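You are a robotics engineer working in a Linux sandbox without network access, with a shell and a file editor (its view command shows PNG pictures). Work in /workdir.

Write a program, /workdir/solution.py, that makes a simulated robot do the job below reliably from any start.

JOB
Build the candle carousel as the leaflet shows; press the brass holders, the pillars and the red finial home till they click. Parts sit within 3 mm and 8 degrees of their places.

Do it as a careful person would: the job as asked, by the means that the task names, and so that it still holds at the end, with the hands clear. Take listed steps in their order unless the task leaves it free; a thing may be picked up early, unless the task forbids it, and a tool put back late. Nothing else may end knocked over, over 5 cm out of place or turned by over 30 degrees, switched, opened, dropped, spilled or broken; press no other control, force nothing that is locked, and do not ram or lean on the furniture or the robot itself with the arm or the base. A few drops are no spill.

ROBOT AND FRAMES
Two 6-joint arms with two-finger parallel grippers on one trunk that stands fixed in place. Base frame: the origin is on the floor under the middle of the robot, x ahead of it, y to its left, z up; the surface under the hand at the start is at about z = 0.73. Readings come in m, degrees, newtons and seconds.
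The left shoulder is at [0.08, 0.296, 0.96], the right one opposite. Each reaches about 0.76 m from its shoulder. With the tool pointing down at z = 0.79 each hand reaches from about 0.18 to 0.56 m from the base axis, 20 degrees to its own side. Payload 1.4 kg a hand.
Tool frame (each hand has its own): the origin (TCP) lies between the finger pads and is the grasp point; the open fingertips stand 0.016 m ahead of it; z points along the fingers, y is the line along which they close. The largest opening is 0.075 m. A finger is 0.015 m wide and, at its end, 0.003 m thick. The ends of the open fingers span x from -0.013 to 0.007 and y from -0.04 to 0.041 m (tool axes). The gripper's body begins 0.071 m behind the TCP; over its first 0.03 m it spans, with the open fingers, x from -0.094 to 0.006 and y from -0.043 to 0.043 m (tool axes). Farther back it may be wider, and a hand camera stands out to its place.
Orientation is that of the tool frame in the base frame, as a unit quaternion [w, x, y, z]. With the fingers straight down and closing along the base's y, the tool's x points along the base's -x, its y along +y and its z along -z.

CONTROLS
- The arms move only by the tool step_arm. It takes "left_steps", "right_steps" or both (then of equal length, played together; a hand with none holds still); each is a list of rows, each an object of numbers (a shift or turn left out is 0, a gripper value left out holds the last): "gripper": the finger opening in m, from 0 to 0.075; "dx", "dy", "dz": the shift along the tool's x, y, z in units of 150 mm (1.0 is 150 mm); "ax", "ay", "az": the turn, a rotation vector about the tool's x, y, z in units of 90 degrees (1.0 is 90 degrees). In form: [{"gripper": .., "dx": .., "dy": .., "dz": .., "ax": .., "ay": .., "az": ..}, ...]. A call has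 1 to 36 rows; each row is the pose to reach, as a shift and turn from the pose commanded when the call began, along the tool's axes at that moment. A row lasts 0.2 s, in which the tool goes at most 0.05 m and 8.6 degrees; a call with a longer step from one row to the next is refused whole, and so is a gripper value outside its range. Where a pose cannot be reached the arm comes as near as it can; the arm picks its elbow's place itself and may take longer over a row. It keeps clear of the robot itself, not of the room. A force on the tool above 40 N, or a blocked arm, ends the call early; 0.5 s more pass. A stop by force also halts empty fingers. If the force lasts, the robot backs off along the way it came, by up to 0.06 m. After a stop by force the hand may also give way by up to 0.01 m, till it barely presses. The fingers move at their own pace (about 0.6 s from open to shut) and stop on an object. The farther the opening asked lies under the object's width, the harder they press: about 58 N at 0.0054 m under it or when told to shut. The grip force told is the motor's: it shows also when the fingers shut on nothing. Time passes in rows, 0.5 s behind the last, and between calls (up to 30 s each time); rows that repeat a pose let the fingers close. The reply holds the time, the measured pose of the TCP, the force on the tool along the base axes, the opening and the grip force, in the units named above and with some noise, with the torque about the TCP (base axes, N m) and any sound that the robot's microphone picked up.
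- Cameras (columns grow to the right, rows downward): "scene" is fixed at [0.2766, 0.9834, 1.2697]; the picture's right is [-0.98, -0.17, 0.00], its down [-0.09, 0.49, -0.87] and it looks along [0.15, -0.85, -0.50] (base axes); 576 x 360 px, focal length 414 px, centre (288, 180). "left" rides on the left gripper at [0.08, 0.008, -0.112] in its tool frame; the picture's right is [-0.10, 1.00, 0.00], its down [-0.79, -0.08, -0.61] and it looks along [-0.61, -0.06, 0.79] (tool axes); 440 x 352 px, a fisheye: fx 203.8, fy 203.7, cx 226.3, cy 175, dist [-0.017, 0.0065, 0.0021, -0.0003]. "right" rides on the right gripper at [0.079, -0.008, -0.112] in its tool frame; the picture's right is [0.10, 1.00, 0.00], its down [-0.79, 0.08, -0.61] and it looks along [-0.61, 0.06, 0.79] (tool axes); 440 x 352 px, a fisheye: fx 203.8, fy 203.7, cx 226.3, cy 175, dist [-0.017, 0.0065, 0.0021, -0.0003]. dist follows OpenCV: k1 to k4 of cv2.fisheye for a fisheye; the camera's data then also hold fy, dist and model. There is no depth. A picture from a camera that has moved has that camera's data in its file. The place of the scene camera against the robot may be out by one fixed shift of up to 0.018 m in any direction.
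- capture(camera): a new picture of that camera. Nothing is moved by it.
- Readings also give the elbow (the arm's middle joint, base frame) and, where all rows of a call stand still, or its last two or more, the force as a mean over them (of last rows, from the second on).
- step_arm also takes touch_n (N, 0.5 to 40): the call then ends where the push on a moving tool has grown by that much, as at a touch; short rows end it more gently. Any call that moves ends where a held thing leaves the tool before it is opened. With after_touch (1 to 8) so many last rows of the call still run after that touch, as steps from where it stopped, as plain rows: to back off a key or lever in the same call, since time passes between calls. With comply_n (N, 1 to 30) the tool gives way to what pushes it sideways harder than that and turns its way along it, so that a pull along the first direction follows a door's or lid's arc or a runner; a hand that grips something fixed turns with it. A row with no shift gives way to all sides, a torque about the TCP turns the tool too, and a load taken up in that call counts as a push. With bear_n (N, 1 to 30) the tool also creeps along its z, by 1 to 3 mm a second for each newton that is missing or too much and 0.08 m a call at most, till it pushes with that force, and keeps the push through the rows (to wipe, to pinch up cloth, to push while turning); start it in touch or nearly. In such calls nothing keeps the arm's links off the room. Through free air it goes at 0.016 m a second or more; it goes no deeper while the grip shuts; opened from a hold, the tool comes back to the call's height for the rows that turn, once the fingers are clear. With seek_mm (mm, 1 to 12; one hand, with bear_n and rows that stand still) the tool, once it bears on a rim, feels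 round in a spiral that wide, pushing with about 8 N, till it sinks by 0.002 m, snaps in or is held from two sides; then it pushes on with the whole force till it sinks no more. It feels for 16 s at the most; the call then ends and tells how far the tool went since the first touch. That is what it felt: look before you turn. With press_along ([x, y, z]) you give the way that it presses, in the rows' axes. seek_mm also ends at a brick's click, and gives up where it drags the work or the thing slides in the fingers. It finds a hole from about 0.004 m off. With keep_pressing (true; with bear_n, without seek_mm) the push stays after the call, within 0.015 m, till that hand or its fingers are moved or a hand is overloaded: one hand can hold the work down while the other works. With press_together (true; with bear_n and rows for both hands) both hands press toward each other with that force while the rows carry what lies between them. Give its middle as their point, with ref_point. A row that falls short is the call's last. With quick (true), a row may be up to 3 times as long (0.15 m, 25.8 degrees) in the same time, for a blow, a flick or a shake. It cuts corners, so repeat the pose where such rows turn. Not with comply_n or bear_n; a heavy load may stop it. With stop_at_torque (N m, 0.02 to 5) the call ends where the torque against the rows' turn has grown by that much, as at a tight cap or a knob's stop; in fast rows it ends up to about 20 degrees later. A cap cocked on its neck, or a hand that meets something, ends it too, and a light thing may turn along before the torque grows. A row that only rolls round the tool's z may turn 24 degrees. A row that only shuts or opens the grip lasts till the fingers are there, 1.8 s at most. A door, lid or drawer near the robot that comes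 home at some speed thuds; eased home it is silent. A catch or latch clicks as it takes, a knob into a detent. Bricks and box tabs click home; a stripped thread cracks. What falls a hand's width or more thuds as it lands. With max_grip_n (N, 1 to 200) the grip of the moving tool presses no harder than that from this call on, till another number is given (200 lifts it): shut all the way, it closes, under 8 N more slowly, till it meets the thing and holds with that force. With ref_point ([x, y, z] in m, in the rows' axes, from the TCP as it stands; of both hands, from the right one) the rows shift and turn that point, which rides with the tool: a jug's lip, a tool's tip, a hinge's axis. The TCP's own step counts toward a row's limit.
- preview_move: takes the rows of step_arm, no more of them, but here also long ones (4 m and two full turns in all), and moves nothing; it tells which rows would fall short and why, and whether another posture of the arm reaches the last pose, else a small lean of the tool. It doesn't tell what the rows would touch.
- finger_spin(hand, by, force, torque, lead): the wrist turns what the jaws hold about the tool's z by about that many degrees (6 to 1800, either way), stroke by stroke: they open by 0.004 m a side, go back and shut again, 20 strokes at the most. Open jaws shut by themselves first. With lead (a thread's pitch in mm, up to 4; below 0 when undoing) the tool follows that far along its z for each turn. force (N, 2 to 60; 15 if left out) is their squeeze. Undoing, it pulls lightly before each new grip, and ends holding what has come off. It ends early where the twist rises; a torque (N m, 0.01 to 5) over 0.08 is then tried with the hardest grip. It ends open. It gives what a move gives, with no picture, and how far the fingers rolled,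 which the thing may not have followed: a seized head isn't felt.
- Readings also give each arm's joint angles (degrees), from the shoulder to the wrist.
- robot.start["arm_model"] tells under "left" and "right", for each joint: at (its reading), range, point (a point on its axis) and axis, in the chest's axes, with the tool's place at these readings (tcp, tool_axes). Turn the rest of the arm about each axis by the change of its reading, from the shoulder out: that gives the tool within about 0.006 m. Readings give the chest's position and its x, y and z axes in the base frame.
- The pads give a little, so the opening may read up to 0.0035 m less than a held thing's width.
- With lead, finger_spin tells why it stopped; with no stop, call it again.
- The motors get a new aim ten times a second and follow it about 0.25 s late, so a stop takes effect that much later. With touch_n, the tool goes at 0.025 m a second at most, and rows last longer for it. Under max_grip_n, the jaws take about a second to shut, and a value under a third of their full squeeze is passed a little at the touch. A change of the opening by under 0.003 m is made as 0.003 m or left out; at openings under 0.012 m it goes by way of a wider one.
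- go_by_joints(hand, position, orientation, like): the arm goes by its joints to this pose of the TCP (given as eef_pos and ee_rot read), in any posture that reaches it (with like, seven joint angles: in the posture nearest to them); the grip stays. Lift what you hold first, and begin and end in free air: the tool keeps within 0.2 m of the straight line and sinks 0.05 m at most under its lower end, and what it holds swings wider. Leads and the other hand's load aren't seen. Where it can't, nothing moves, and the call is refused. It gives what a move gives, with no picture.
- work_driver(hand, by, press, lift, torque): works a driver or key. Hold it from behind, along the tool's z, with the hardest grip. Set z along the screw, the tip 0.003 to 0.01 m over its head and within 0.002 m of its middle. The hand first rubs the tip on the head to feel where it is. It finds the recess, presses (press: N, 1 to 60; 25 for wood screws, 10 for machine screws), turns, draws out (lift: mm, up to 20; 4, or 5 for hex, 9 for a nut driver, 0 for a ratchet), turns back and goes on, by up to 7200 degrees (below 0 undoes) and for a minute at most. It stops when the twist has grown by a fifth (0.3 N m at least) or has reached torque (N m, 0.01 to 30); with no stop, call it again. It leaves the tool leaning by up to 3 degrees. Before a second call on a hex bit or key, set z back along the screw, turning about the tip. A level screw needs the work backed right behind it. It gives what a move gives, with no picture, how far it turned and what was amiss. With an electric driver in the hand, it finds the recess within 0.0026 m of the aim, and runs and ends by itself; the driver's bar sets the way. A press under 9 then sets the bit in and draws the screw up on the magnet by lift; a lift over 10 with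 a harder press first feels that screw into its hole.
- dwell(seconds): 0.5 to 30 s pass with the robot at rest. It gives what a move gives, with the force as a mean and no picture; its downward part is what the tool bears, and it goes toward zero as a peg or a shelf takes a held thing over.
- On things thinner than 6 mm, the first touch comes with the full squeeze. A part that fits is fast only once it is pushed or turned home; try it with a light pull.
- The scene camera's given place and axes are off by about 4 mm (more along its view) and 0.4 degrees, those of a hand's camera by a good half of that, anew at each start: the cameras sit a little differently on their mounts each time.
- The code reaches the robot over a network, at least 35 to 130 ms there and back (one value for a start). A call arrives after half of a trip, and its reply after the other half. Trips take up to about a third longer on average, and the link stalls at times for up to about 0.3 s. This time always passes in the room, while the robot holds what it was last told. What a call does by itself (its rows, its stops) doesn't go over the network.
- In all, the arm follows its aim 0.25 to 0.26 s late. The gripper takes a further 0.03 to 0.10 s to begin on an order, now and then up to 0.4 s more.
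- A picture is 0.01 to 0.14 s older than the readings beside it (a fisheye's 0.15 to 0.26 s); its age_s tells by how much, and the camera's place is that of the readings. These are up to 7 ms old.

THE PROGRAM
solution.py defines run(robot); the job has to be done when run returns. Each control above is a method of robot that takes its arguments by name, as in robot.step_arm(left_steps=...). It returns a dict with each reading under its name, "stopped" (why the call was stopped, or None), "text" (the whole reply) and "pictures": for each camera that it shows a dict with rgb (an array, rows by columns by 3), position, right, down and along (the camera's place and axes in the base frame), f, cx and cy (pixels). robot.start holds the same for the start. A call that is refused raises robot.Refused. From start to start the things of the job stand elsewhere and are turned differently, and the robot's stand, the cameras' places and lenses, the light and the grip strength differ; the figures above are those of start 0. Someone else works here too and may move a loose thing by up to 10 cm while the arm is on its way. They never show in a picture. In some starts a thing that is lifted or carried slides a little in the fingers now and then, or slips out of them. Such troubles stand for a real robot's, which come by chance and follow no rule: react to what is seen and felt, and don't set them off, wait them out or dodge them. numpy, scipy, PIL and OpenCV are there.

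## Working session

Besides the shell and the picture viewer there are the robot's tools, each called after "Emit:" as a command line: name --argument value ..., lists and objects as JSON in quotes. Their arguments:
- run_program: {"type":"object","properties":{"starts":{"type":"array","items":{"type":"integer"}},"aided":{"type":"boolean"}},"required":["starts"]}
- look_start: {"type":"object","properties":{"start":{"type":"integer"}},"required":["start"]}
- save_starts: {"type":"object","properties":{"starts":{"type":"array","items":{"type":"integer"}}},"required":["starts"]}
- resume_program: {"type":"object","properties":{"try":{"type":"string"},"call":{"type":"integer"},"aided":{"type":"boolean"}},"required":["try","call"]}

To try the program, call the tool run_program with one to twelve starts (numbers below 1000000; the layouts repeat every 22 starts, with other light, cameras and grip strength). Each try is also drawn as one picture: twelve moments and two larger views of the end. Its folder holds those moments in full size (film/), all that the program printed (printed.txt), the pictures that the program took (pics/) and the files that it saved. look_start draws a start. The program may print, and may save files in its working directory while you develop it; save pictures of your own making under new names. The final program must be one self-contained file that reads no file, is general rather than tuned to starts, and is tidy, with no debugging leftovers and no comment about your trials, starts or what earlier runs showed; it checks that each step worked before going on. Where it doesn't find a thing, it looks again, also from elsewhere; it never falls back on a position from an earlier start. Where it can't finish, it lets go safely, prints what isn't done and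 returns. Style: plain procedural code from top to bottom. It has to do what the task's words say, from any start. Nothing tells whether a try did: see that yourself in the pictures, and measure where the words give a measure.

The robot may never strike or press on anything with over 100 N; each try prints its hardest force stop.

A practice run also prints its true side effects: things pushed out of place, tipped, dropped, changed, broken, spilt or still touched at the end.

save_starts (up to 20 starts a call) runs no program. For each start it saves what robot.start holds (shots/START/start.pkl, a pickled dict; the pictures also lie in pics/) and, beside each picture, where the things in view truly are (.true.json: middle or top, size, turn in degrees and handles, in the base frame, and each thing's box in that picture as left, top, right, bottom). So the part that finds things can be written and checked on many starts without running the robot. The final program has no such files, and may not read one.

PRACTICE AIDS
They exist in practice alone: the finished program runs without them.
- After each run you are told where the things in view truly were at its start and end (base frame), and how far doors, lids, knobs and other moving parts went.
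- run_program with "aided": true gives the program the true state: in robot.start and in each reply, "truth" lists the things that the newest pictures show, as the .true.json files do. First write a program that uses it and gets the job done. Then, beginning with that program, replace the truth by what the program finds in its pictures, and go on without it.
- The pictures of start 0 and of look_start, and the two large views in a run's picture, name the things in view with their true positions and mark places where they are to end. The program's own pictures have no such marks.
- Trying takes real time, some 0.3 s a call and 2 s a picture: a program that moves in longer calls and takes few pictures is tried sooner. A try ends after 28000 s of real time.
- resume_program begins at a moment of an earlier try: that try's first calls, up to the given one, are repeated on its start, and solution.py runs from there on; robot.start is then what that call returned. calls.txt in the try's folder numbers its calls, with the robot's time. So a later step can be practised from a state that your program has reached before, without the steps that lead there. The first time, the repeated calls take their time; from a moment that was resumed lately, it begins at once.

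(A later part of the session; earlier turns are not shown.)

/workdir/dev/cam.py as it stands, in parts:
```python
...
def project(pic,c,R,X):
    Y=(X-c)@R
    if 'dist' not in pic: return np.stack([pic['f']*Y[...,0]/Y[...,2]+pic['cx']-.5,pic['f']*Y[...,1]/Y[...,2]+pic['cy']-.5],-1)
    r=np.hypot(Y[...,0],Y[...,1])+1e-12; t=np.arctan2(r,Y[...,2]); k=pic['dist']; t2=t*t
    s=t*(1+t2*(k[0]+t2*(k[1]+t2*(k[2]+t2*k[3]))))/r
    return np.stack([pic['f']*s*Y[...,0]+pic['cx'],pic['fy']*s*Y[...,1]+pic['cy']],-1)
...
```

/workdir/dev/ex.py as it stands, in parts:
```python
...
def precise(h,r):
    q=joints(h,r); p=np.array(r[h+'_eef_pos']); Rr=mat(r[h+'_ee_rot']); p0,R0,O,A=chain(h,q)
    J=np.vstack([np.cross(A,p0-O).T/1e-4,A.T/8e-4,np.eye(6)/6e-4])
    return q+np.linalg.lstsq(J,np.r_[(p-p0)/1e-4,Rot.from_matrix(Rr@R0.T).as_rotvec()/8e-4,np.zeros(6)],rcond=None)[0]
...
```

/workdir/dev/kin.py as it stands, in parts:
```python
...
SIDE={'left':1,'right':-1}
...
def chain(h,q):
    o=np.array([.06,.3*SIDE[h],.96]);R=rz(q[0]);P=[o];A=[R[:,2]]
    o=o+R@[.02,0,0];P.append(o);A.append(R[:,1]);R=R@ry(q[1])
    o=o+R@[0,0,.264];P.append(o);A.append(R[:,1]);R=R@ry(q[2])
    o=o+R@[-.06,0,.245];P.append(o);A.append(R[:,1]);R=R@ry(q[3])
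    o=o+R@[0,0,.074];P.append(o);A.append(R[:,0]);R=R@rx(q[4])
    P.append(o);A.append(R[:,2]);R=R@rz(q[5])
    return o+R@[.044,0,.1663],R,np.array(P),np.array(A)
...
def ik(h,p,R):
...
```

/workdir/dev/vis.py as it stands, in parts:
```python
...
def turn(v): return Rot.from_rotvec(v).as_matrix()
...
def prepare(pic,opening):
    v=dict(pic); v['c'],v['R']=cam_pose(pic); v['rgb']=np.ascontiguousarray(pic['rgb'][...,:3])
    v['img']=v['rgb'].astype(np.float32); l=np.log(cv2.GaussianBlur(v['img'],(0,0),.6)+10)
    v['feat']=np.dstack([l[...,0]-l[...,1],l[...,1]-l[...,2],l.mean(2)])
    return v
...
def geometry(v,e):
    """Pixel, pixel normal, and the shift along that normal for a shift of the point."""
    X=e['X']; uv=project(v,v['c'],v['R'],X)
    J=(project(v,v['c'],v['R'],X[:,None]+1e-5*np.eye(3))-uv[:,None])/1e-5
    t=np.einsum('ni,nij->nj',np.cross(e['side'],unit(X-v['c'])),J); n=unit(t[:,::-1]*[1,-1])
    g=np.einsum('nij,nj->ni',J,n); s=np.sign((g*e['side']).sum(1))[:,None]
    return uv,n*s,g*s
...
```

```bash
cd /workdir; cat > tmp/h1.py <<'E'
import pickle,cv2,numpy as np,sys
sys.path.insert(0,'dev')
from vis import *; from kin import *; from kitp import kit
from scipy.optimize import least_squares
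np.set_printoptions(precision=1,suppress=True,linewidth=200)
C0=np.array([.0795,.00772,-.1121]);R0=turn(np.radians([-28.45,-31.36,91.76]))
L=pickle.load(open('runs/006_start6/log.pkl','rb')); pic=[l for l in L if l['tag']=='fing'][0]['pic']
for s,obs in [(-1,[(.0749,520,120),(.05,482,120),(.0299,447,120),(0,383,124)]),(-1,[(.0749,465,118),(.05,413,118),(.0299,368,118)]),(1,[(.0749,2,116),(.05,42,116),(.0299,88,118)]),(-1,[(.0749,370,66),(.05,336,66),(.0299,307,108)][:2]),(-1,[(.0749,440,42),(.05,430,42)])]:
    f=lambda X:np.concatenate([project(pic,C0+[0,.002,0],R0,X+[0,s*g/2,0])-[359-x/2,299-y/2] for g,x,y in obs])
    r=least_squares(f,[0,s*.02,-.05]); print(r.x*1000,r.fun)
L=pickle.load(open('runs/008_start6/log.pkl','rb')); ims=[]
for l in [l for l in L if l['tag']=='side']:
    v=prepare(l['pic'],0); r=l['r']; p=np.array(r['left_eef_pos']);T=mat(r['left_ee_rot']); k=2
    im=cv2.resize(v['rgb'][...,::-1],None,fx=k,fy=k,interpolation=cv2.INTER_CUBIC); im=(255*(im/255.)**.55).astype(np.uint8)
    def line(P,col=(0,255,0)):
        u=(project(v,v['c'],v['R'],p+np.array(P)/1000@T.T)*k).astype(np.int32); cv2.polylines(im,[u],False,col)
    line([(7,-15,16),(7,-15,-71),(-94,-15,-71),(-31,-15,-21),(-8,-15,14),(7,-15,16)])
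    line([(6,-43,-71),(6,-43,-101),(-94,-43,-101),(-94,-43,-71),(6,-43,-71)],(0,255,255))
    line([(80,8,-112),(-44,0,-166),(-44,0,0)],(255,0,255))
    ims.append(im[:520,140:780][::-1,::-1])
cv2.imwrite('tmp/a.png',np.hstack(ims[:2]))
E
python tmp/h1.py
```

```text
[ 12.2 -21.8 -65.8] [-0.4 -2.4  0.3 -0.9  0.8  0.  -0.5  2.8]
[ 15.7  -1.6 -68.6] [ 0.2 -0.8 -0.4  0.2  0.2  0.5]
[  2.1  27.6 -67.3] [-0.1 -4.7 -1.9 -0.1  1.7  4.5]
[-46.   -2.  -48.7] [ 0.  -0.2 -0.   0.2]
[-303.5 -180.    45.6] [ 0.  -0.3 -0.   0.3]
```

View /workdir/tmp/a.png

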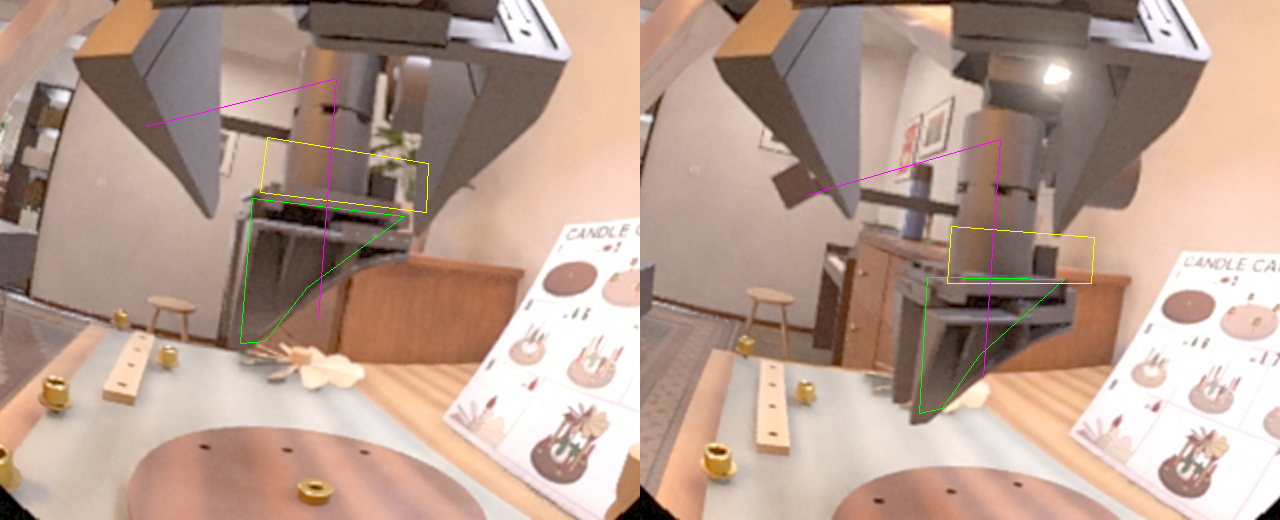

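```bash
cd /workdir; cat > tmp/w1.py <<'E'
import pickle,numpy as np,sys
sys.path.insert(0,'dev')
from ex import *
np.set_printoptions(precision=2,suppress=True,linewidth=200)
for run in ['005','006','007','008']:
  L=pickle.load(open(f'runs/{run}_start6/log.pkl','rb'))
  for h in SIDE:
    A=[];B=[]
    for l in L:
        if l['h']!=h: continue
        r=l['r']; q=precise(h,r); qc=ik(h,*l['cmd'][h]); p,R,O,Ax=chain(h,q)
        if qc is None: continue
        tau=-(np.cross(Ax,p-O)@r[h+'_wrist_force']+Ax@r[h+'_ft_torque'])
        A.append(np.degrees(qc-q));B.append(tau)
    if len(A)<8: continue
    A=np.array(A);B=np.array(B)
    print(run,h,len(A))
    for j in range(6):
        c=np.polyfit(A[:,j],B[:,j],1); print('  j',j+1,'lag mean %.2f std %.2f'%(A[:,j].mean(),A[:,j].std()),'k %.1f bias %.3f res %.3f'%(np.degrees(c[0]),c[1],np.std(B[:,j]-np.polyval(c,A[:,j]))))
print(L[-1]['r'].keys())
E
python tmp/w1.py; head -c 1500 runs/009_start6/calls.txt
```

```text
005 left 24
  j 1 lag mean -0.05 std 0.29 k 19.1 bias 0.012 res 0.260
  j 2 lag mean 0.06 std 1.48 k 1.3 bias -0.088 res 0.456
  j 3 lag mean 0.00 std 0.90 k 45.4 bias -0.095 res 0.449
  j 4 lag mean -0.31 std 1.40 k -7.2 bias -0.171 res 0.615
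  j 5 lag mean 0.02 std 0.86 k 0.1 bias 0.019 res 0.110
  j 6 lag mean 0.05 std 0.54 k 4.0 bias -0.005 res 0.046
005 right 16
  j 1 lag mean 0.02 std 0.21 k -0.8 bias 0.109 res 0.194
  j 2 lag mean -0.05 std 1.20 k -12.3 bias -0.068 res 0.369
  j 3 lag mean 0.07 std 0.93 k 52.9 bias -0.038 res 0.256
  j 4 lag mean -0.45 std 1.03 k -18.0 bias -0.175 res 0.588
  j 5 lag mean 0.01 std 0.72 k -0.7 bias -0.046 res 0.072
  j 6 lag mean -0.12 std 0.49 k 3.7 bias 0.023 res 0.030
006 left 17
  j 1 lag mean -0.20 std 0.04 k 69.0 bias 0.129 res 0.250
  j 2 lag mean 1.09 std 3.53 k 47.7 bias 1.469 res 0.750
  j 3 lag mean 1.17 std 0.35 k 59.0 bias -0.033 res 0.486
  j 4 lag mean -1.27 std 1.50 k 2.3 bias 0.359 res 0.454
  j 5 lag mean -0.87 std 0.24 k 5.7 bias 0.125 res 0.086
  j 6 lag mean -0.53 std 0.14 k 0.9 bias -0.027 res 0.033
007 left 25
  j 1 lag mean -0.02 std 0.13 k 25.2 bias 0.002 res 0.240
  j 2 lag mean -0.02 std 0.15 k -86.1 bias -0.012 res 0.340
  j 3 lag mean 0.00 std 0.43 k 36.1 bias -0.088 res 0.383
  j 4 lag mean -0.00 std 0.59 k 6.1 bias -0.074 res 0.263
  j 5 lag mean -0.00 std 0.21 k 9.7 bias 0.008 res 0.083
  j 6 lag mean -0.02 std 0.32 k 1.9 bias -0.004 res 0.028
008 left 19
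  j 1 lag mean -0.10 std 0.36 k 49.7 bias 0.033 res 0.188
  j 2 lag mean 0.35 std 0.76 k -9.1 bias -0.004 res 0.297
  j 3 lag mean -0.62 std 0.52 k 27.9 bias 0.079 res 0.616
  j 4 lag mean -0.21 std 0.80 k 22.7 bias -0.116 res 0.415
  j 5 lag mean -0.01 std 0.62 k 8.8 bias 0.026 res 0.107
  j 6 lag mean -0.14 std 0.49 k 7.6 bias 0.002 res 0.032
dict_keys(['stopped', 'time', 'left_eef_pos', 'left_ee_rot', 'left_wrist_force', 'left_ft_torque', 'left_opening', 'left_gripper_force', 'left_joint angles', 'left_elbow', 'right_eef_pos', 'right_ee_rot', 'right_wrist_force', 'right_ft_torque', 'right_opening', 'right_gripper_force', 'right_joint angles', 'right_elbow', "left joints allow a turn about the tool's z of", 'chest position', 'chest axes'])
1 1.1 s go_by_joints
2 2.4 s dwell
3 3.4 s step_arm
4 5.0 s step_arm
5 6.7 s step_arm
6 8.5 s step_arm
7 10.1 s step_arm
8 11.8 s step_arm
9 13.4 s step_arm
10 15.1 s step_arm
11 16.7 s step_arm
12 19.1 s step_arm
13 21.6 s step_arm
14 24.0 s step_arm
15 26.4 s step_arm
16 28.8 s step_arm
17 31.2 s step_arm
18 33.7 s step_arm
19 36.1 s step_arm
20 37.9 s step_arm
21 39.8 s step_arm
22 41.6 s step_arm
23 43.4 s step_arm
24 45.3 s step_arm
25 47.1 s step_arm
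26 49.0 s step_arm
27 50.8 s step_arm
28 52.8 s step_arm
29 54.9 s step_arm
30 56.9 s step_arm
31 58.9 s step_arm
32 60.9 s step_arm
33 63.0 s step_arm
34 65.1 s step_arm
35 67.1 s step_arm
```

```bash
cd /workdir; cat tmp/t6.py | head -40; cat dev/ba.py; python - <<'E'
import pickle
S=pickle.load(open('shots/6/start.pkl','rb'))
print(S.keys()); print(S['text'][:1500])
E
```

```text
import sys,pickle,time; sys.path.insert(0,'dev')
from kin import *; from kitp import *; from ba import *
V,_=pickle.load(open('tmp/ba6b.pkl','rb'))
B=np.array([.475,.07,0])
P=dict(h1x=294,h1y=172,h2x=379,h2y=338,h3x=300,h3y=467,hfr=15,hf0=10,hf1=12,hcr=11,hlr=11.6,hlz=26,hin=7.6,
 f1x=277,f1y=-197,f2x=286,f2y=-26,f3x=455,f3y=-177,fz0=10,fz1=16,ftr=4.5,fr1=13,fz2=23,fz3=31,fn1=8,fr2=10.5,fz4=36,fz5=43,fn2=5.5,fr3=7.5,fz6=48,fz7=60,
 tr=48,tz0=25,tz1=33,tsr=3.5,tz2=148,tur=2.2,thr=30,thh=3,tha=0,cr=7,cz1=53,cz2=61,pr=8.5,pz1=128,ppr=3,hubr=13,hubz=31,hubx=561,huby=412,hubh=2.6)
def build(P,v):
    p=type('P',(),P); S=[b for b in kit(B) if b['name'] not in('candle','pillar')]
    hp=[(0,0),(3.9,0),(3.9,p.hf0),(p.hfr,p.hf0),(p.hfr,p.hf1),(p.hcr,p.hf1),(p.hcr,p.hlz),(p.hlr,p.hlz+.5),(p.hlr,28.3),(p.hlr-.7,29),(p.hin+.7,29),(p.hin,28.3),(p.hin,p.hf1+1),(0,p.hf1+1)]
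    fp=[(0,0),(2.8,0),(2.8,p.fz0),(p.ftr,p.fz0),(p.ftr,p.fz1),(p.fr1,p.fz1),(p.fr1,p.fz2),(p.fn1,p.fz3),(p.fr2,p.fz3+.01),(p.fr2,p.fz4),(p.fn2,p.fz5),(p.fr3,p.fz5+.01),(p.fr3,p.fz6),(.5,p.fz7),(0,p.fz7)]
    S+=[lathe('holder','brass',hp,[P['h%dx'%i]/1e3,P['h%dy'%i]/1e3,.742]) for i in(1,2,3)]
    S+=[lathe('fir','green',fp,[P['f%dx'%i]/1e3,P['f%dy'%i]/1e3,z]) for i,z in((1,.73),(2,.742),(3,.742))]
    S+=[lathe('disc','white',[(0,p.tz0),(p.tr,p.tz0),(p.tr,p.tz1),(0,p.tz1)],[.5,-.26,.744],holes=[(p.thr*np.cos(a),p.thr*np.sin(a),p.tz1,p.thh) for a in np.radians(p.tha+np.array([60,180,300]))]),
        lathe('spindle','steel',[(0,0),(p.tsr,0),(p.tsr,p.tz2),(p.tur,p.tz2),(p.tur,186),(0,186)],[.5,-.26,.744])]
    S+=[lathe('candle','red',[(0,0),(p.cr,0),(p.cr,p.cz1),(1.5,p.cz2),(0,p.cz2)],[.33,y,.742]) for y in(-.1,-.16,-.22,-.28)]
    S+=[lathe('pillar','pillar',[(0,0),(3.7,0),(3.7,11),(p.pr,11),(p.pr,p.pz1),(p.ppr,p.pz1),(p.ppr,138),(0,140)],[.5,y,.745]) for y in(-.095,-.16)]
    S+=[lathe('hub','hub',[(0,10),(p.hubr,10),(p.hubr,p.hubz),(0,p.hubz)],[p.hubx/1e3,p.huby/1e3,.742],holes=[(0,0,p.hubz,p.hubh)])]
    return S
P=ba(V,build,P,list(P),[3,2,2,1.5,1.5,1.5,1,1,1,1],prior=3,verbose=False)
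pickle.dump((V,P),open('tmp/ba6c.pkl','wb'))
ims=[]
for i,X,hw in [(8,(.379,.338,.757),35),(10,(.294,.172,.757),35),(27,(.286,-.026,.772),42),(17,(.455,-.177,.772),30),(17,(.5,-.26,.8),60),(18,(.5,-.26,.89),45),(16,(.33,-.22,.78),42),(17,(.5,-.13,.84),50)]:
    v=V[i]; u=project(v,v['c'],v['R'],np.array(X)); k=6; im=cv2.resize(v['rgb'][...,::-1],None,fx=k,fy=k,interpolation=cv2.INTER_CUBIC)
    for p in project(v,v['c'],v['R'],v['last'][0]['X']): cv2.circle(im,tuple(np.round((p+.5)*k-.5).astype(int)),1,(255,255,0),-1)
    ims.append(cv2.resize(cv2.getRectSubPix(im,(2*hw*k,2*hw*k),tuple((u+.5)*k)),(420,420),interpolation=cv2.INTER_AREA)[::-1,::-1])
cv2.imwrite('tmp/a.png',np.vstack([np.hstack(ims[:4]),np.hstack(ims[4:])]))
from vis import *
import copy
def same(a,b):
    return all(np.array_equal(a[k],b[k]) for k in a if k not in('name','col'))
def ba(views,build,P,free,sigmas,prior=5.,which=None,camfree=True,verbose=True):
    """build(P,v)->scene. Optimises P[free] and the cameras."""
    P=dict(P); P0=dict(P); m=len(free)
    for sigma in sigmas:
        H=np.eye(m)/prior**2; gr=-np.array([P[k]-P0[k] for k in free])/prior**2; back=[]; tot=[];cache={}
        for v in views:
            key=v.get('scene',0)
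            if key not in cache:
                S=build(P,v); alt=[]
                for k in free:
                    Q=dict(P); Q[k]+=1e-3; S2=build(Q,v); alt.append([(i,S2[i]) for i in range(len(S)) if not same(S[i],S2[i])])
                cache[key]=S,alt
            S,alt=cache[key]
            e=edges(v,S,[i for i,b in enumerate(S) if (which(b) if which else b['name']!='table')],2.5)
            if len(e['X'])<5: continue
            uv,n,g=geometry(v,e); d,q=search(v,e,uv,n,sigma); A=np.zeros((len(d),m))
            for j,ch in enumerate(alt):
                for i,b in ch:
                    s=e['body']==i
                    if not s.any(): continue
                    st=e['step'][s][0]; X0=outline(S[i],v['c'],st)[0]; X1=outline(b,v['c'],st)[0]
                    if len(X0)==len(X1):
                        dX=(X1-X0)[e['idx'][s]]/1e-3
                        dX[np.linalg.norm(dX,axis=1)>.05]=0
                        A[s,j]=(dX*g[s]).sum(1)
            J=-twist(g,e['X'],v['c']); w=q/(1+(d/(.5*sigma))**2)/(.5*sigma)**2*.25
            Hc=J.T@(w[:,None]*J)+np.diag([1/.003]*3+[1/.02]*3)**2*(1 if camfree else 1e10); Hx=J.T@(w[:,None]*A); bc=J.T@(w*d); Hi=np.linalg.inv(Hc)
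            H+=A.T@(w[:,None]*A)-Hx.T@Hi@Hx; gr+=A.T@(w*d)-Hx.T@Hi@bc; back.append((v,Hi,Hx,bc)); tot.append((q*(abs(d)<.5)).mean()); v['last']=(e,d,q)
        x=np.linalg.solve(H,gr)
        for j,k in enumerate(free): P[k]+=x[j]
        for v,Hi,Hx,bc in back: v['c'],v['R']=moved(v['c'],v['R'],Hi@(bc-Hx@x))
        if verbose: print('sigma',sigma,'fit %.3f'%np.mean(tot),'max step %.2f'%abs(x).max())
    sd=np.sqrt(np.diag(np.linalg.inv(H)))
    print(', '.join('%s=%.2f(%.2f)'%(k,P[k],sd[j]) for j,k in enumerate(free)))
    return P
dict_keys(['stopped', 'text', 'time', 'left_eef_pos', 'left_ee_rot', 'left_wrist_force', 'left_ft_torque', 'left_opening', 'left_gripper_force', 'left_joint angles', 'left_elbow', 'right_eef_pos', 'right_ee_rot', 'right_wrist_force', 'right_ft_torque', 'right_opening', 'right_gripper_force', 'right_joint angles', 'right_elbow', 'chest position', 'chest axes', 'pictures', 'arm_model'])
time: 0.0
left_eef_pos: [0.265, 0.0569, 1.0035]
left_ee_rot: [0.002, 0.007, 1.0, -0.016]
left_wrist_force: [0.5, 1.0, 0.1]
left_ft_torque: [-0.03, 0.01, 0.03]
left_opening: 0.0749
left_gripper_force: 0.1
left_joint angles: [43.8, 15.9, 0.0, 81.1, 81.6, 88.8, 43.0]
left_elbow: [0.1268, 0.2358, 1.2141]
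right_eef_pos: [0.2858, -0.1679, 1.0077]
right_ee_rot: [-0.002, -0.006, 1.0, 0.01]
right_wrist_force: [0.4, -0.3, -0.9]
right_ft_torque: [0.0, -0.02, -0.02]
right_opening: 0.0749
right_gripper_force: 0.0
right_joint angles: [25.5, 6.2, 0.0, 91.8, 81.7, 88.8, 24.8]
right_elbow: [0.104, -0.2791, 1.222]
chest position: [-0.0, -0.0, 0.96]
chest axes: [[1.0, -0.0002, 0.0], [0.0002, 1.0, 0.0], [0.0, 0.0, 1.0]]
```

```bash
mkdir -p /workdir/src; cd /workdir; cat > src/10_math.py <<'E'
"""Builds the candle carousel from its kit with two soft arms and their hand cameras.

Every picture is matched against a model of the kit, which tells where the camera, and so the hand, truly is.
Parts are found by colour and measured by their edges. Lengths are in metres unless a table says mm.
"""
import cv2
import numpy as np
from scipy.spatial.transform import Rotation

# ---------------------------------------------------------------- poses

UP = np.array([0., 0., 1.])
RNG = np.random.default_rng(0)


def norm(v):
    return np.linalg.norm(v, axis=-1)


def unit(v):
    return v / (norm(v)[..., None] + 1e-12)


def turn(v):
    return Rotation.from_rotvec(v).as_matrix()


def rotvec(R):
    return Rotation.from_matrix(R).as_rotvec()


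def angle(a, b):
    return np.degrees(np.arccos(np.clip(np.sum(unit(a) * unit(b), -1), -1, 1)))


def pose(o=(0, 0, 0), R=np.eye(3)):
    o, R = np.asarray(o, float), np.asarray(R, float)
    T = np.zeros(np.broadcast_shapes(o.shape[:-1], R.shape[:-2]) + (4, 4))
    T[..., :3, :3], T[..., :3, 3], T[..., 3, 3] = R, o, 1
    return T


def spin(axis, a):
    """Poses that turn by the angles a about the x, y or z axis (0, 1 or 2)."""
    a = np.asarray(a, float)
    i, j = (axis + 1) % 3, (axis + 2) % 3
    T = pose(np.zeros(a.shape + (3,)))
    T[..., i, i] = T[..., j, j] = np.cos(a)
    T[..., j, i], T[..., i, j] = np.sin(a), -np.sin(a)
    return T


def inv(T):
    R = np.swapaxes(T[..., :3, :3], -1, -2)
    return pose(-(R @ T[..., :3, 3:])[..., 0], R)


def apply(T, X):
    return np.asarray(X, float) @ np.swapaxes(T[..., :3, :3], -1, -2) + (T[..., None, :3, 3] if T.ndim > 2 else T[:3, 3])


def moved(T, x):
    """T shifted by x[:3] and turned by x[3:] about its own origin, in world axes."""
    return pose(T[:3, 3] + x[:3], turn(x[3:]) @ T[:3, :3])


def change(T0, T1):
    return np.r_[T1[:3, 3] - T0[:3, 3], rotvec(T1[:3, :3] @ T0[:3, :3].T)]


def aligned(a, b):
    """The smallest turn that takes the direction a to b."""
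    return turn(unit(np.cross(a, b) + 1e-9) * np.radians(angle(a, b)))


def spread(shift, rotation):
    """A pose covariance from standard deviations in mm and degrees."""
    return np.diag(np.r_[np.broadcast_to(shift, 3) / 1000, np.radians(np.broadcast_to(rotation, 3))] ** 2)


# ---------------------------------------------------------------- arm kinematics

SIDE = {'left': 1, 'right': -1}
OTHER = {'left': 'right', 'right': 'left'}
LOW = np.radians([-120, -80, 27, -86, -84, -114])
HIGH = np.radians([120, 112, 165, 86, 84, 114])
LINKS = [(0, 0, 0), (.02, 0, 0), (0, 0, .264), (-.06, 0, .245), (0, 0, .074), (0, 0, 0)]
AXES = [2, 1, 1, 1, 0, 2]
TCP = np.array([.044, 0, .1663])


def shoulder(hand):
    return np.array([.06, .3 * SIDE[hand], .96])


def chain(hand, q):
    """The frames of the six joints and of the tool."""
    T, frames = pose(shoulder(hand)), []
    for j in range(6):
        T = T @ pose(LINKS[j]) @ spin(AXES[j], q[..., j])
        frames.append(T)
    return frames + [T @ pose(TCP)]


def forward(hand, q):
    return chain(hand, q)[-1]


def jacobian(hand, q, point=None):
    frames = chain(hand, q)
    point = frames[-1][:3, 3] if point is None else point
    axes = np.array([T[:3, a] for T, a in zip(frames, AXES)])
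    return np.vstack([np.cross(axes, point - np.array([T[:3, 3] for T in frames[:6]])).T, axes.T])


def inverse(hand, T):
    """Joint angles for tool poses; nan where the arm is too short."""
    w = T[..., :3, 3] - T[..., :3, :3] @ TCP - shoulder(hand)
    q1 = np.arctan2(w[..., 1], w[..., 0])
    M = spin(2, -q1) @ T
    pitch = np.arctan2(-M[..., 2, 2], M[..., 0, 2]) + np.pi / 2
    x = np.hypot(w[..., 0], w[..., 1]) - .02 - .074 * np.sin(pitch)
    z = w[..., 2] - .074 * np.cos(pitch)
    upper, lower = .264, np.hypot(.06, .245)
    c = (x * x + z * z - upper ** 2 - lower ** 2) / (2 * upper * lower)
    bend = np.arccos(np.where(np.abs(c) < 1, c, np.nan))
    q2 = np.arctan2(x, z) - np.arctan2(lower * np.sin(bend), upper + lower * np.cos(bend))
    q3 = bend + np.arctan2(.06, .245)
    q5 = np.arcsin(np.clip(-M[..., 1, 2], -1, 1))
    return np.stack([q1, q2, q3, pitch - q2 - q3, q5, np.arctan2(M[..., 1, 0], M[..., 1, 1])], -1)


def leeway(q):
    """Degrees to the nearest joint limit."""
    return np.nan_to_num(np.degrees(np.minimum(q - LOW, HIGH - q).min(-1)), nan=-99)


def pointing(point, yaw, tilt):
    """The tool pose whose fingers lean `tilt` degrees from straight down toward the bearing `yaw`."""
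    return pose(point) @ spin(2, np.radians(yaw)) @ spin(1, np.radians(180 - np.asarray(tilt)))


def bearing(hand, point):
    return np.degrees(np.arctan2(point[1] - shoulder(hand)[1], point[0] - shoulder(hand)[0]))


E
cat > src/20_model.py <<'E'
# ---------------------------------------------------------------- the kit (mm)

# log(red / green), log(green / blue) and log brightness of each material, against the mat
COLOUR = {'mat': (0, 0, 0), 'table': (.5, .55, -.2), 'base': (.55, .2, -.6), 'rack': (.28, .3, .1), 'wood': (.45, .6, -.2),
          'brass': (.45, 1.2, -.6), 'red': (1.3, .1, -.5), 'green': (-.5, .7, -.9), 'white': (.06, 0, .4),
          'steel': (.2, .1, -.3), 'room': (.3, .3, -.5)}


def lathe(colour, profile, at=(0, 0, 0), holes=(), role='seen'):
    """A turned body from its (radius, height) profile; holes are (x, y, z, radius)."""
    P = np.array(profile, float) / 1000
    solids = [(max(a[0], b[0]), a[1], b[1]) for a, b in zip(P[:-1], P[1:]) if b[1] > a[1] + .001]
    return dict(colour=colour, profile=P, at=np.array(at) / 1000, holes=np.reshape(holes, (-1, 4)) / 1000, role=role, solids=solids,
                middle=UP * (P[:, 1].min() + P[:, 1].max()) / 2, reach=np.hypot(P[:, 0].max(), np.ptp(P[:, 1]) / 2))


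def block(colour, size, at=(0, 0, 0), holes=(), role='seen'):
    """A box that stands on the point `at`."""
    size = np.array(size) / 1000
    return dict(colour=colour, size=size, at=np.array(at) / 1000, holes=np.reshape(holes, (-1, 4)) / 1000, role=role,
                middle=UP * size[2] / 2, reach=norm(size) / 2)


def disc(radius, low, high):
    return [(0, low), (radius, low), (radius, high), (0, high)]


MAT = .742
TABLE = .73
HOLDER_HOLES = [(61, 61), (61, -61), (-61, 61), (-61, -61)]
PILLAR_HOLES = [(0, 66), (0, -66)]
FIR_HOLES = [(31 * np.cos(a), 31 * np.sin(a)) for a in np.radians([60, 180, 300])]
SHAPES = {
    'kit': [block('mat', (340, 800, 12), (-20, 0, -12)),
            block('table', (800, 1100, 30), (185, -130, -42), role='backdrop'),
            block('rack', (30, 220, 12), (-135, 260, 0), [(0, y, 12, 4.7) for y in (-90, -30, 30, 90)]),
            block('rack', (30, 160, 12), (-70, -230, 0), [(0, y, 12, 3.25) for y in (-60, 0, 60)]),
            block('rack', (30, 220, 15), (-145, -260, 0)),
            block('rack', (30, 105, 14), (25, -197.5, 0)),
            block('rack', (60, 60, 20), (25, -330, 0))],
    'base': [lathe('base', disc(107.6, 2.6, 20), holes=[(x, y, 20, 4.2) for x, y in HOLDER_HOLES + PILLAR_HOLES]),
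             lathe('brass', disc(9.8, 19, 29.7))],
    'holder': [lathe('brass', [(0, 0), (3.8, 0), (3.8, 11), (15, 11), (15, 12.3), (10.8, 12.3), (10.8, 29), (7.6, 29), (7.6, 14), (0, 14)])],
    'pillar': [lathe('wood', [(0, 0), (3.8, 0), (3.8, 11), (8.4, 11), (8.4, 126), (2.6, 126), (2.6, 138), (0, 140)])],
    'turntable': [lathe('white', disc(48.2, 26.6, 34), holes=[(x, y, 34, 3) for x, y in FIR_HOLES]),
                  lathe('steel', [(0, 0), (3.6, 0), (3.6, 146), (2, 146), (2, 186), (0, 186)])],
    'fir': [lathe('green', [(0, 15.6), (12.7, 15.6), (12.7, 24.5), (8, 31.4), (10.4, 31.5), (10.4, 36.6), (6.3, 44.5), (7.3, 44.6), (7.3, 47.3), (0, 60)]),
            lathe('wood', [(0, 0), (2.6, 0), (2.6, 10), (4.5, 10), (4.5, 15.6), (0, 15.6)])],
    'candle': [lathe('red', [(0, 0), (6.9, 0), (6.9, 57.7), (1.5, 65.5), (0, 65.5)])],
    'crossbar': [block('red', (24, 160, 10.3), holes=[(0, -66, 10.3, 3.1), (0, 0, 10.3, 4.1), (0, 66, 10.3, 3.1)])],
    'fan': [lathe('wood', disc(15, 0, 31), holes=[(0, 0, 31, 2.45)]), lathe('rack', disc(92, 2, 26), role='solid')],
    'finial': [lathe('red', [(0, 0), (9, 0), (9, 15), (0, 27)])],
}
WORLD = {}
ARM = {}


def add(name, T, parent=None):
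    """Enters a thing, or its new pose T; it rides on its parent, which is a thing or a hand."""
    thing = WORLD.setdefault(name, dict(kind=name.split()[0]))
    thing.update(T=T if parent is None else inv(where(parent)) @ T, parent=parent)


def where(name):
    if name in SIDE:
        return forward(name, true_joints(name))
    thing = WORLD[name]
    return thing['T'] if thing['parent'] is None else where(thing['parent']) @ thing['T']


def put(name, T):
    add(name, T, WORLD[name]['parent'])


def family(name):
    """The thing and all that it rides on."""
    return [name] + (family(WORLD[name]['parent']) if name in WORLD and WORLD[name]['parent'] else [])


def bodies(roles, without=()):
    found = []
    for name, thing in WORLD.items():
        T, names = where(name), family(name)
        if not set(names) & set(without):
            found += [dict(b, T=T @ pose(b['at']), names=names) for b in SHAPES[thing['kind']] if b['role'] in roles]
    return found


E
cat > src/30_vision.py <<'E'
# ---------------------------------------------------------------- cameras

def project(view, X, T=None):
    T = view['T'] if T is None else T
    Y = (X - T[:3, 3]) @ T[:3, :3]
    r = np.hypot(Y[..., 0], Y[..., 1]) + 1e-12
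    t = np.arctan2(r, Y[..., 2])
    return Y[..., :2] * (t * np.polyval(view['lens'], t * t) / r)[..., None] * view['f'] + view['centre']


def rays(view, uv):
    xy = (np.asarray(uv, float) - view['centre']) / view['f']
    t = d = norm(xy) + 1e-12
    for _ in range(5):
        t = d / np.polyval(view['lens'], t * t)
    return np.concatenate([xy * (np.sin(t) / d)[..., None], np.cos(t)[..., None]], -1) @ view['T'][:3, :3].T


def lookup(image, uv):
    flat = uv.reshape(len(uv), -1, 2).astype(np.float32)
    return cv2.remap(image, flat, None, cv2.INTER_LINEAR, borderMode=cv2.BORDER_REPLICATE).reshape(uv.shape[:-1] + image.shape[2:])


def develop(picture):
    """A view: the picture with its lens, its log colours and the mask of its usable pixels."""
    image = np.ascontiguousarray(picture['rgb'][..., :3]).astype(np.float32)
    log = np.log(cv2.GaussianBlur(image, (0, 0), .6) + 10)
    y, x = np.mgrid[:image.shape[0], :image.shape[1]]
    mask = (np.hypot(x - picture['cx'], y - picture['cy']) < 206) & (x > 4) & (x < image.shape[1] - 5) & (y > 4) & (y < 223)
    return dict(image=image, colours=np.dstack([log[..., 0] - log[..., 1], log[..., 1] - log[..., 2], log.mean(2)]),
                mask=mask.astype(np.uint8), f=np.array([picture['f'], picture['fy']]), centre=np.array([picture['cx'], picture['cy']]),
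                lens=np.r_[picture['dist'][::-1], 1])


def hide(view, X, border):
    """Takes the hull of the points X out of the view's mask."""
    X = X[(X - view['T'][:3, 3]) @ view['T'][:3, 2] > .005]
    if len(X):
        hull = cv2.convexHull(project(view, X).round().astype(np.int32))
        cv2.fillConvexPoly(view['mask'], hull, 0)
        cv2.polylines(view['mask'], [hull], True, 0, 2 * border)


# ---------------------------------------------------------------- the model's edges in a picture

def hit(body, eye, D):
    """Distance along the unit rays D at which they enter the body."""
    T, t = body['T'], np.full(len(D), np.inf)
    m = apply(T, body['middle']) - eye
    near = np.nonzero(m @ m - np.maximum(D @ m, 0) ** 2 < body['reach'] ** 2)[0]
    if not len(near):
        return t
    e, d = (eye - T[:3, 3]) @ T[:3, :3], D[near] @ T[:3, :3]
    with np.errstate(all='ignore'):
        if 'size' in body:
            t0, t1 = (body['middle'] - body['size'] / 2 - e) / d, (body['middle'] + body['size'] / 2 - e) / d
            enter = np.minimum(t0, t1).max(1)
            t[near] = np.where((enter < np.maximum(t0, t1).min(1)) & (enter > 0), enter, np.inf)
            return t
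        r0, z0 = body['profile'][:-1].T
        dr, dz = np.diff(body['profile'], axis=0).T
        dx, dy, dw = d.T[:, :, None]
        flat = np.abs(dz) < 1e-6
        k = dr / np.where(flat, 1, dz)
        q = r0 + k * (e[2] - z0)
        A, B, C = dx * dx + dy * dy - (k * dw) ** 2, e[0] * dx + e[1] * dy - q * k * dw, e[0] ** 2 + e[1] ** 2 - q * q
        s = np.where(flat, (z0 - e[2]) / dw, (-B - np.sign(dz) * np.sqrt(B * B - A * C)) / A)
        f = np.where(flat, (np.hypot(e[0] + s * dx, e[1] + s * dy) - r0) / dr, (e[2] + s * dw - z0) / dz)
        t[near] = np.where((f >= 0) & (f <= 1) & (s > 0), s, np.inf).min(1)
    return t


def cast(scene, eye, D):
    t = np.stack([hit(body, eye, D) for body in scene])
    return t.min(0), np.where(np.isfinite(t.min(0)), t.argmin(0), -1)


def edge_rows(X, tangent, outward, kind):
    return np.column_stack([X, np.broadcast_to(tangent, X.shape), np.broadcast_to(outward, X.shape), np.broadcast_to(kind, len(X))])


def fractions(length, step, least=1):
    n = max(least, int(length / step))
    return (np.arange(n)[:, None] + .5) / n


def ring(radius, step):
    a = 2 * np.pi * fractions(2 * np.pi * radius, step, 10)[:, 0]
    return np.stack([np.cos(a), np.sin(a), 0 * a], 1), np.stack([-np.sin(a), np.cos(a), 0 * a], 1)


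def block_outline(body, e, step):
    rows, axis, half = [np.zeros((0, 10))], np.eye(3), body['size'] / 2
    for i, j, k in ((0, 1, 2), (1, 2, 0), (2, 0, 1)):
        for a, b in ((1, 1), (1, -1), (-1, 1), (-1, -1)):
            p = body['middle'] + a * half[j] * axis[j] + b * half[k] * axis[k]
            faces = int(a * (e - p)[j] > 0) + int(b * (e - p)[k] > 0)
            if faces:
                along = 2 * fractions(2 * half[i], step * (2 if half[i] > .15 else 1)) - 1
                rows.append(edge_rows(p + along * half[i] * axis[i], axis[i], a * axis[j] + b * axis[k], faces - 1))
    return rows


def lathe_outline(body, e, step):
    rows, P = [np.zeros((0, 10))], body['profile']
    d = np.diff(P, axis=0)
    N = unit(np.stack([d[:, 1], -d[:, 0]], 1))
    for i, (r, z) in enumerate(P[:-1]):
        if i and r > 0:
            U, tangent = ring(r, step)
            sight = np.stack([U @ e - r, np.full(len(U), e[2] - z)], 1)
            before, after, m = sight @ N[i - 1] > 0, sight @ N[i] > 0, N[i - 1] + N[i]
            rim = (before != after) & (d[i - 1, 0] * d[i, 1] > d[i - 1, 1] * d[i, 0])
            keep = rim | (before & after & (N[i - 1] @ N[i] < .5))
            rows.append(edge_rows(r * U + z * UP, tangent, m[0] * U + m[1] * UP, 1 - rim)[keep])
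        if N[i, 0] > 1e-3 and norm(d[i]) > step / 2:
            cosine = (r - N[i, 1] * (e[2] - z) / N[i, 0]) / (np.hypot(e[0], e[1]) + 1e-9)
            S = P[i] + fractions(norm(d[i]), step) * d[i]
            for side in (-1, 1) if abs(cosine) < 1 else ():
                a = np.arctan2(e[1], e[0]) + side * np.arccos(cosine)
                U = np.array([np.cos(a), np.sin(a), 0])
                rows.append(edge_rows(S[:, :1] * U + S[:, 1:] * UP, unit(d[i, 0] * U + d[i, 1] * UP), N[i, 0] * U + N[i, 1] * UP, 0))
    return rows


def outline(body, eye, step):
    """Rows of place, tangent, outward direction and kind (0 silhouette, 1 crease, 2 hole) along a body's edges."""
    T = body['T']
    e = (eye - T[:3, 3]) @ T[:3, :3]
    rows = block_outline(body, e, step) if 'size' in body else lathe_outline(body, e, step)
    for x, y, z, r in body['holes']:
        if e[2] > z:
            U, tangent = ring(r, min(step, .002))
            rows.append(edge_rows(r * U + [x, y, z], tangent, U, 2))
    rows = np.vstack(rows)
    return np.column_stack([apply(T, rows[:, :3]), rows[:, 3:6] @ T[:3, :3].T, rows[:, 6:9] @ T[:3, :3].T, rows[:, 9]])


def edges(view, scene, chosen, pixels=3.):
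    """The visible edge points of the chosen bodies, with the colour step expected across each."""
    eye, rows = view['T'][:3, 3], []
    for i in chosen:
        found = outline(scene[i], eye, pixels * max(norm(apply(scene[i]['T'], scene[i]['middle']) - eye), .1) / view['f'][0])
        rows.append(np.column_stack([found, np.full(len(found), i)]))
    rows = np.vstack(rows)
    u, v = np.clip(project(view, rows[:, :3]).round().astype(int), 0, np.array(view['mask'].shape[::-1]) - 1).T
    rows = rows[view['mask'][v, u] > 0]
    X, kind, body = rows[:, :3], rows[:, 9], rows[:, 10].astype(int)
    side = unit(np.cross(X - eye, rows[:, 3:6]))
    side *= np.where((side * rows[:, 6:9]).sum(1) < 0, -1, 1)[:, None]
    t, behind = cast(scene, eye, unit(unit(X - eye) + side * (kind == 0)[:, None] * .3 / view['f'][0]))
    colours = np.array([COLOUR[b['colour']] for b in scene] + [COLOUR['room']], float)
    want = colours[behind] - colours[body]
    want[kind == 1], want[kind == 2] = 0, (0, 0, 2)
    keep = t > norm(X - eye) - .001
    return dict(X=X[keep], side=side[keep], want=want[keep], body=body[keep], kind=kind[keep])


def geometry(view, edge):
    """Each edge point's pixel, its normal in the picture, and the shift along that normal for a shift of the point."""
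    X = edge['X']
    uv = project(view, X)
    J = (project(view, X[:, None] + 1e-5 * np.eye(3)) - uv[:, None]) / 1e-5
    normal = unit(np.einsum('ni,nij->nj', np.cross(edge['side'], unit(X - view['T'][:3, 3])), J)[:, ::-1] * [1, -1])
    gain = np.einsum('nij,nj->ni', J, normal)
    sign = np.sign((gain * edge['side']).sum(1))[:, None]
    return uv, normal * sign, gain * sign


def likeness(step, want):
    """How much a colour step looks like the expected one, from 0 to 1."""
    want, step = want * [1, 1, .35], step * [1, 1, .5]
    size, plain = norm(want), .6 * norm(step)
    s = np.where(size > .2, np.maximum((step * want).sum(-1) / (size + 1e-6), .35 * plain), plain)
    return s * s / (s * s + .07 ** 2 + (.15 * size) ** 2)


def search(view, edge, sigma):
    """For each edge point: the offset in pixels of the picture's best edge along the normal, its quality, and the gain."""
    if not len(edge['X']):
        return np.zeros(0), np.zeros(0), np.zeros((0, 3))
    uv, normal, gain = geometry(view, edge)
    n = 2 * int(np.ceil(2.5 * sigma) + 3)
    d = np.arange(-n, n + 1) / 2
    P, beside = uv[:, None] + d[:, None] * normal[:, None], .8 * (normal[:, ::-1] * [1, -1])[:, None]
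    F = (lookup(view['colours'], P + beside) + lookup(view['colours'], P - beside)) / 2
    C = lookup(view['image'], P + beside) + lookup(view['image'], P - beside) + lookup(view['image'], P)
    G = norm(C[:, 4:] - C[:, :-4] + C[:, 3:-1] - C[:, 1:-3])
    peak = np.pad((G[:, 1:-1] >= G[:, :-2]) & (G[:, 1:-1] > G[:, 2:]), ((0, 0), (1, 1)))
    quality = likeness(F[:, 4:] - F[:, :-4], edge['want'][:, None]) * peak * (lookup(view['mask'], P[:, 2:-2]) > 0)
    k = np.clip((quality * np.exp(-.5 * (d[2:-2] / sigma) ** 2)).argmax(1), 1, len(d) - 6)
    i = np.arange(len(k))
    a, b, c = G[i, k - 1], G[i, k], G[i, k + 1]
    return d[k + 2] + .5 * np.clip(.5 * (a - c) / (a - 2 * b + c - 1e-6), -.5, .5), quality[i, k], gain


def twist(gain, X, T):
    return np.hstack([gain, np.cross(X - T[:3, 3], gain)])


def solve(J, d, quality, sigma, prior, offset):
    """The robust step x that explains the edge offsets d = J x, and its covariance; the estimate is `offset` from its prior."""
    x = np.zeros(len(prior))
    for _ in range(4):
        w = quality / (1 + ((d - J @ x) / (.4 * sigma)) ** 2) / sigma ** 2
        cov = np.linalg.inv(J.T @ (w[:, None] * J) + prior)
        x = cov @ (J.T @ (w * d) - prior @ offset)
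    return x, cov


def scatter(pairs, cov, pivot=None):
    """Tries many moves drawn from cov, of the camera or else of the edges about a pivot; returns the best."""
    cases, root = [], np.linalg.cholesky(cov)
    for view, edge in pairs:
        use = RNG.permutation(np.nonzero(norm(edge['want'] * [1, 1, .35]) > .2)[0])[:300]
        if len(use):
            uv, normal, _ = geometry(view, edge)
            X, T = edge['X'][use], view['T'] if pivot is None else pivot
            flow = np.stack([project(view, X + 1e-5 * (x[:3] + np.cross(x[3:], X - T[:3, 3]))) - uv[use] for x in np.eye(6)]) / 1e-5
            cases.append((view, uv[use], normal[use], edge['want'][use], root.T @ flow.reshape(6, -1) * (-1 if pivot is None else 1)))
    z = np.vstack([np.zeros(6), RNG.standard_normal((2000, 6))])
    for gap, shrink in ((4, .35), (3, .18), (2, .08), (1.5, 0)) if cases else ():
        scores = []
        for view, uv, normal, want, flow in cases:
            F, P = cv2.GaussianBlur(view['colours'], (0, 0), gap / 2), uv + (z @ flow).reshape(len(z), -1, 2)
            scores.append(np.where(lookup(view['mask'], P) > 0, likeness(lookup(F, P + gap * normal) - lookup(F, P - gap * normal), want), .3))
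        best = z[np.argsort(.002 * (z * z).sum(1) - np.hstack(scores).mean(1))[:16]]
        z = np.vstack([best, np.repeat(best, 25, 0) + shrink * RNG.standard_normal((400, 6))])
    return root @ z[0]


def locate(view, cov, base_cov):
    """Refines the camera's pose against the kit and what is built, and with it the pose of the loose base."""
    start, base = view['T'], where('base')
    prior = np.linalg.inv(np.block([[cov, np.zeros((6, 6))], [np.zeros((6, 6)), base_cov]]))
    scene = bodies(('seen', 'backdrop'))
    chosen = [i for i, b in enumerate(scene) if b['role'] == 'seen' and 'kit' in b['names']]
    if np.trace(cov[3:, 3:]) > np.radians(.5) ** 2:
        view['T'] = moved(start, scatter([(view, edges(view, scene, chosen, 4))], 2 * cov))
    for sigma in (3, 1.5, 1):
        edge = edges(view, scene, chosen)
        d, quality, gain = search(view, edge, sigma)
        on_base = np.array(['base' in b['names'] for b in scene])[edge['body'], None]
        J = np.hstack([-twist(gain, edge['X'], view['T']), twist(gain, edge['X'], where('base')) * on_base])
        x, left = solve(J, d, quality, sigma, prior, np.r_[change(start, view['T']), change(base, where('base'))])
        view['T'] = moved(view['T'], x[:6])
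        put('base', moved(where('base'), x[6:]))
        scene = bodies(('seen', 'backdrop'))
    view['cov'], view['fit'] = left[:6, :6], np.sum(quality * (np.abs(d - J @ x) < 1)) / (len(d) + 20)


def fit(name, views, cov, wide=False):
    """Refines a thing's pose, believed to within cov; returns the share of its edges that were found, and the covariance left."""
    start, prior = where(name), np.linalg.inv(cov)
    for sigma in (None, 2.5, 1.5, 1, 1)[0 if wide else 1:]:
        scene, T = bodies(('seen', 'backdrop')), where(name)
        chosen = [i for i, b in enumerate(scene) if b['names'][0] == name]
        pairs = [(view, edges(view, scene, chosen, 2)) for view in views]
        if sigma is None:
            put(name, moved(T, scatter(pairs, cov, T)))
            continue
        d, quality, gain = [np.concatenate(a) for a in zip(*[search(view, edge, sigma) for view, edge in pairs])]
        X, kind = [np.concatenate([edge[key] for _, edge in pairs]) for key in ('X', 'kind')]
        J, quality = twist(gain, X, T), quality * np.where(kind == 1, .3, 1)
        x, left = solve(J, d, quality, sigma, prior, change(start, T))
        put(name, moved(T, x))
    return np.sum((quality * (np.abs(d - J @ x) < 1))[kind != 1]) / (np.sum(kind != 1) + 3), left


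E
```

```text
(no output)
```

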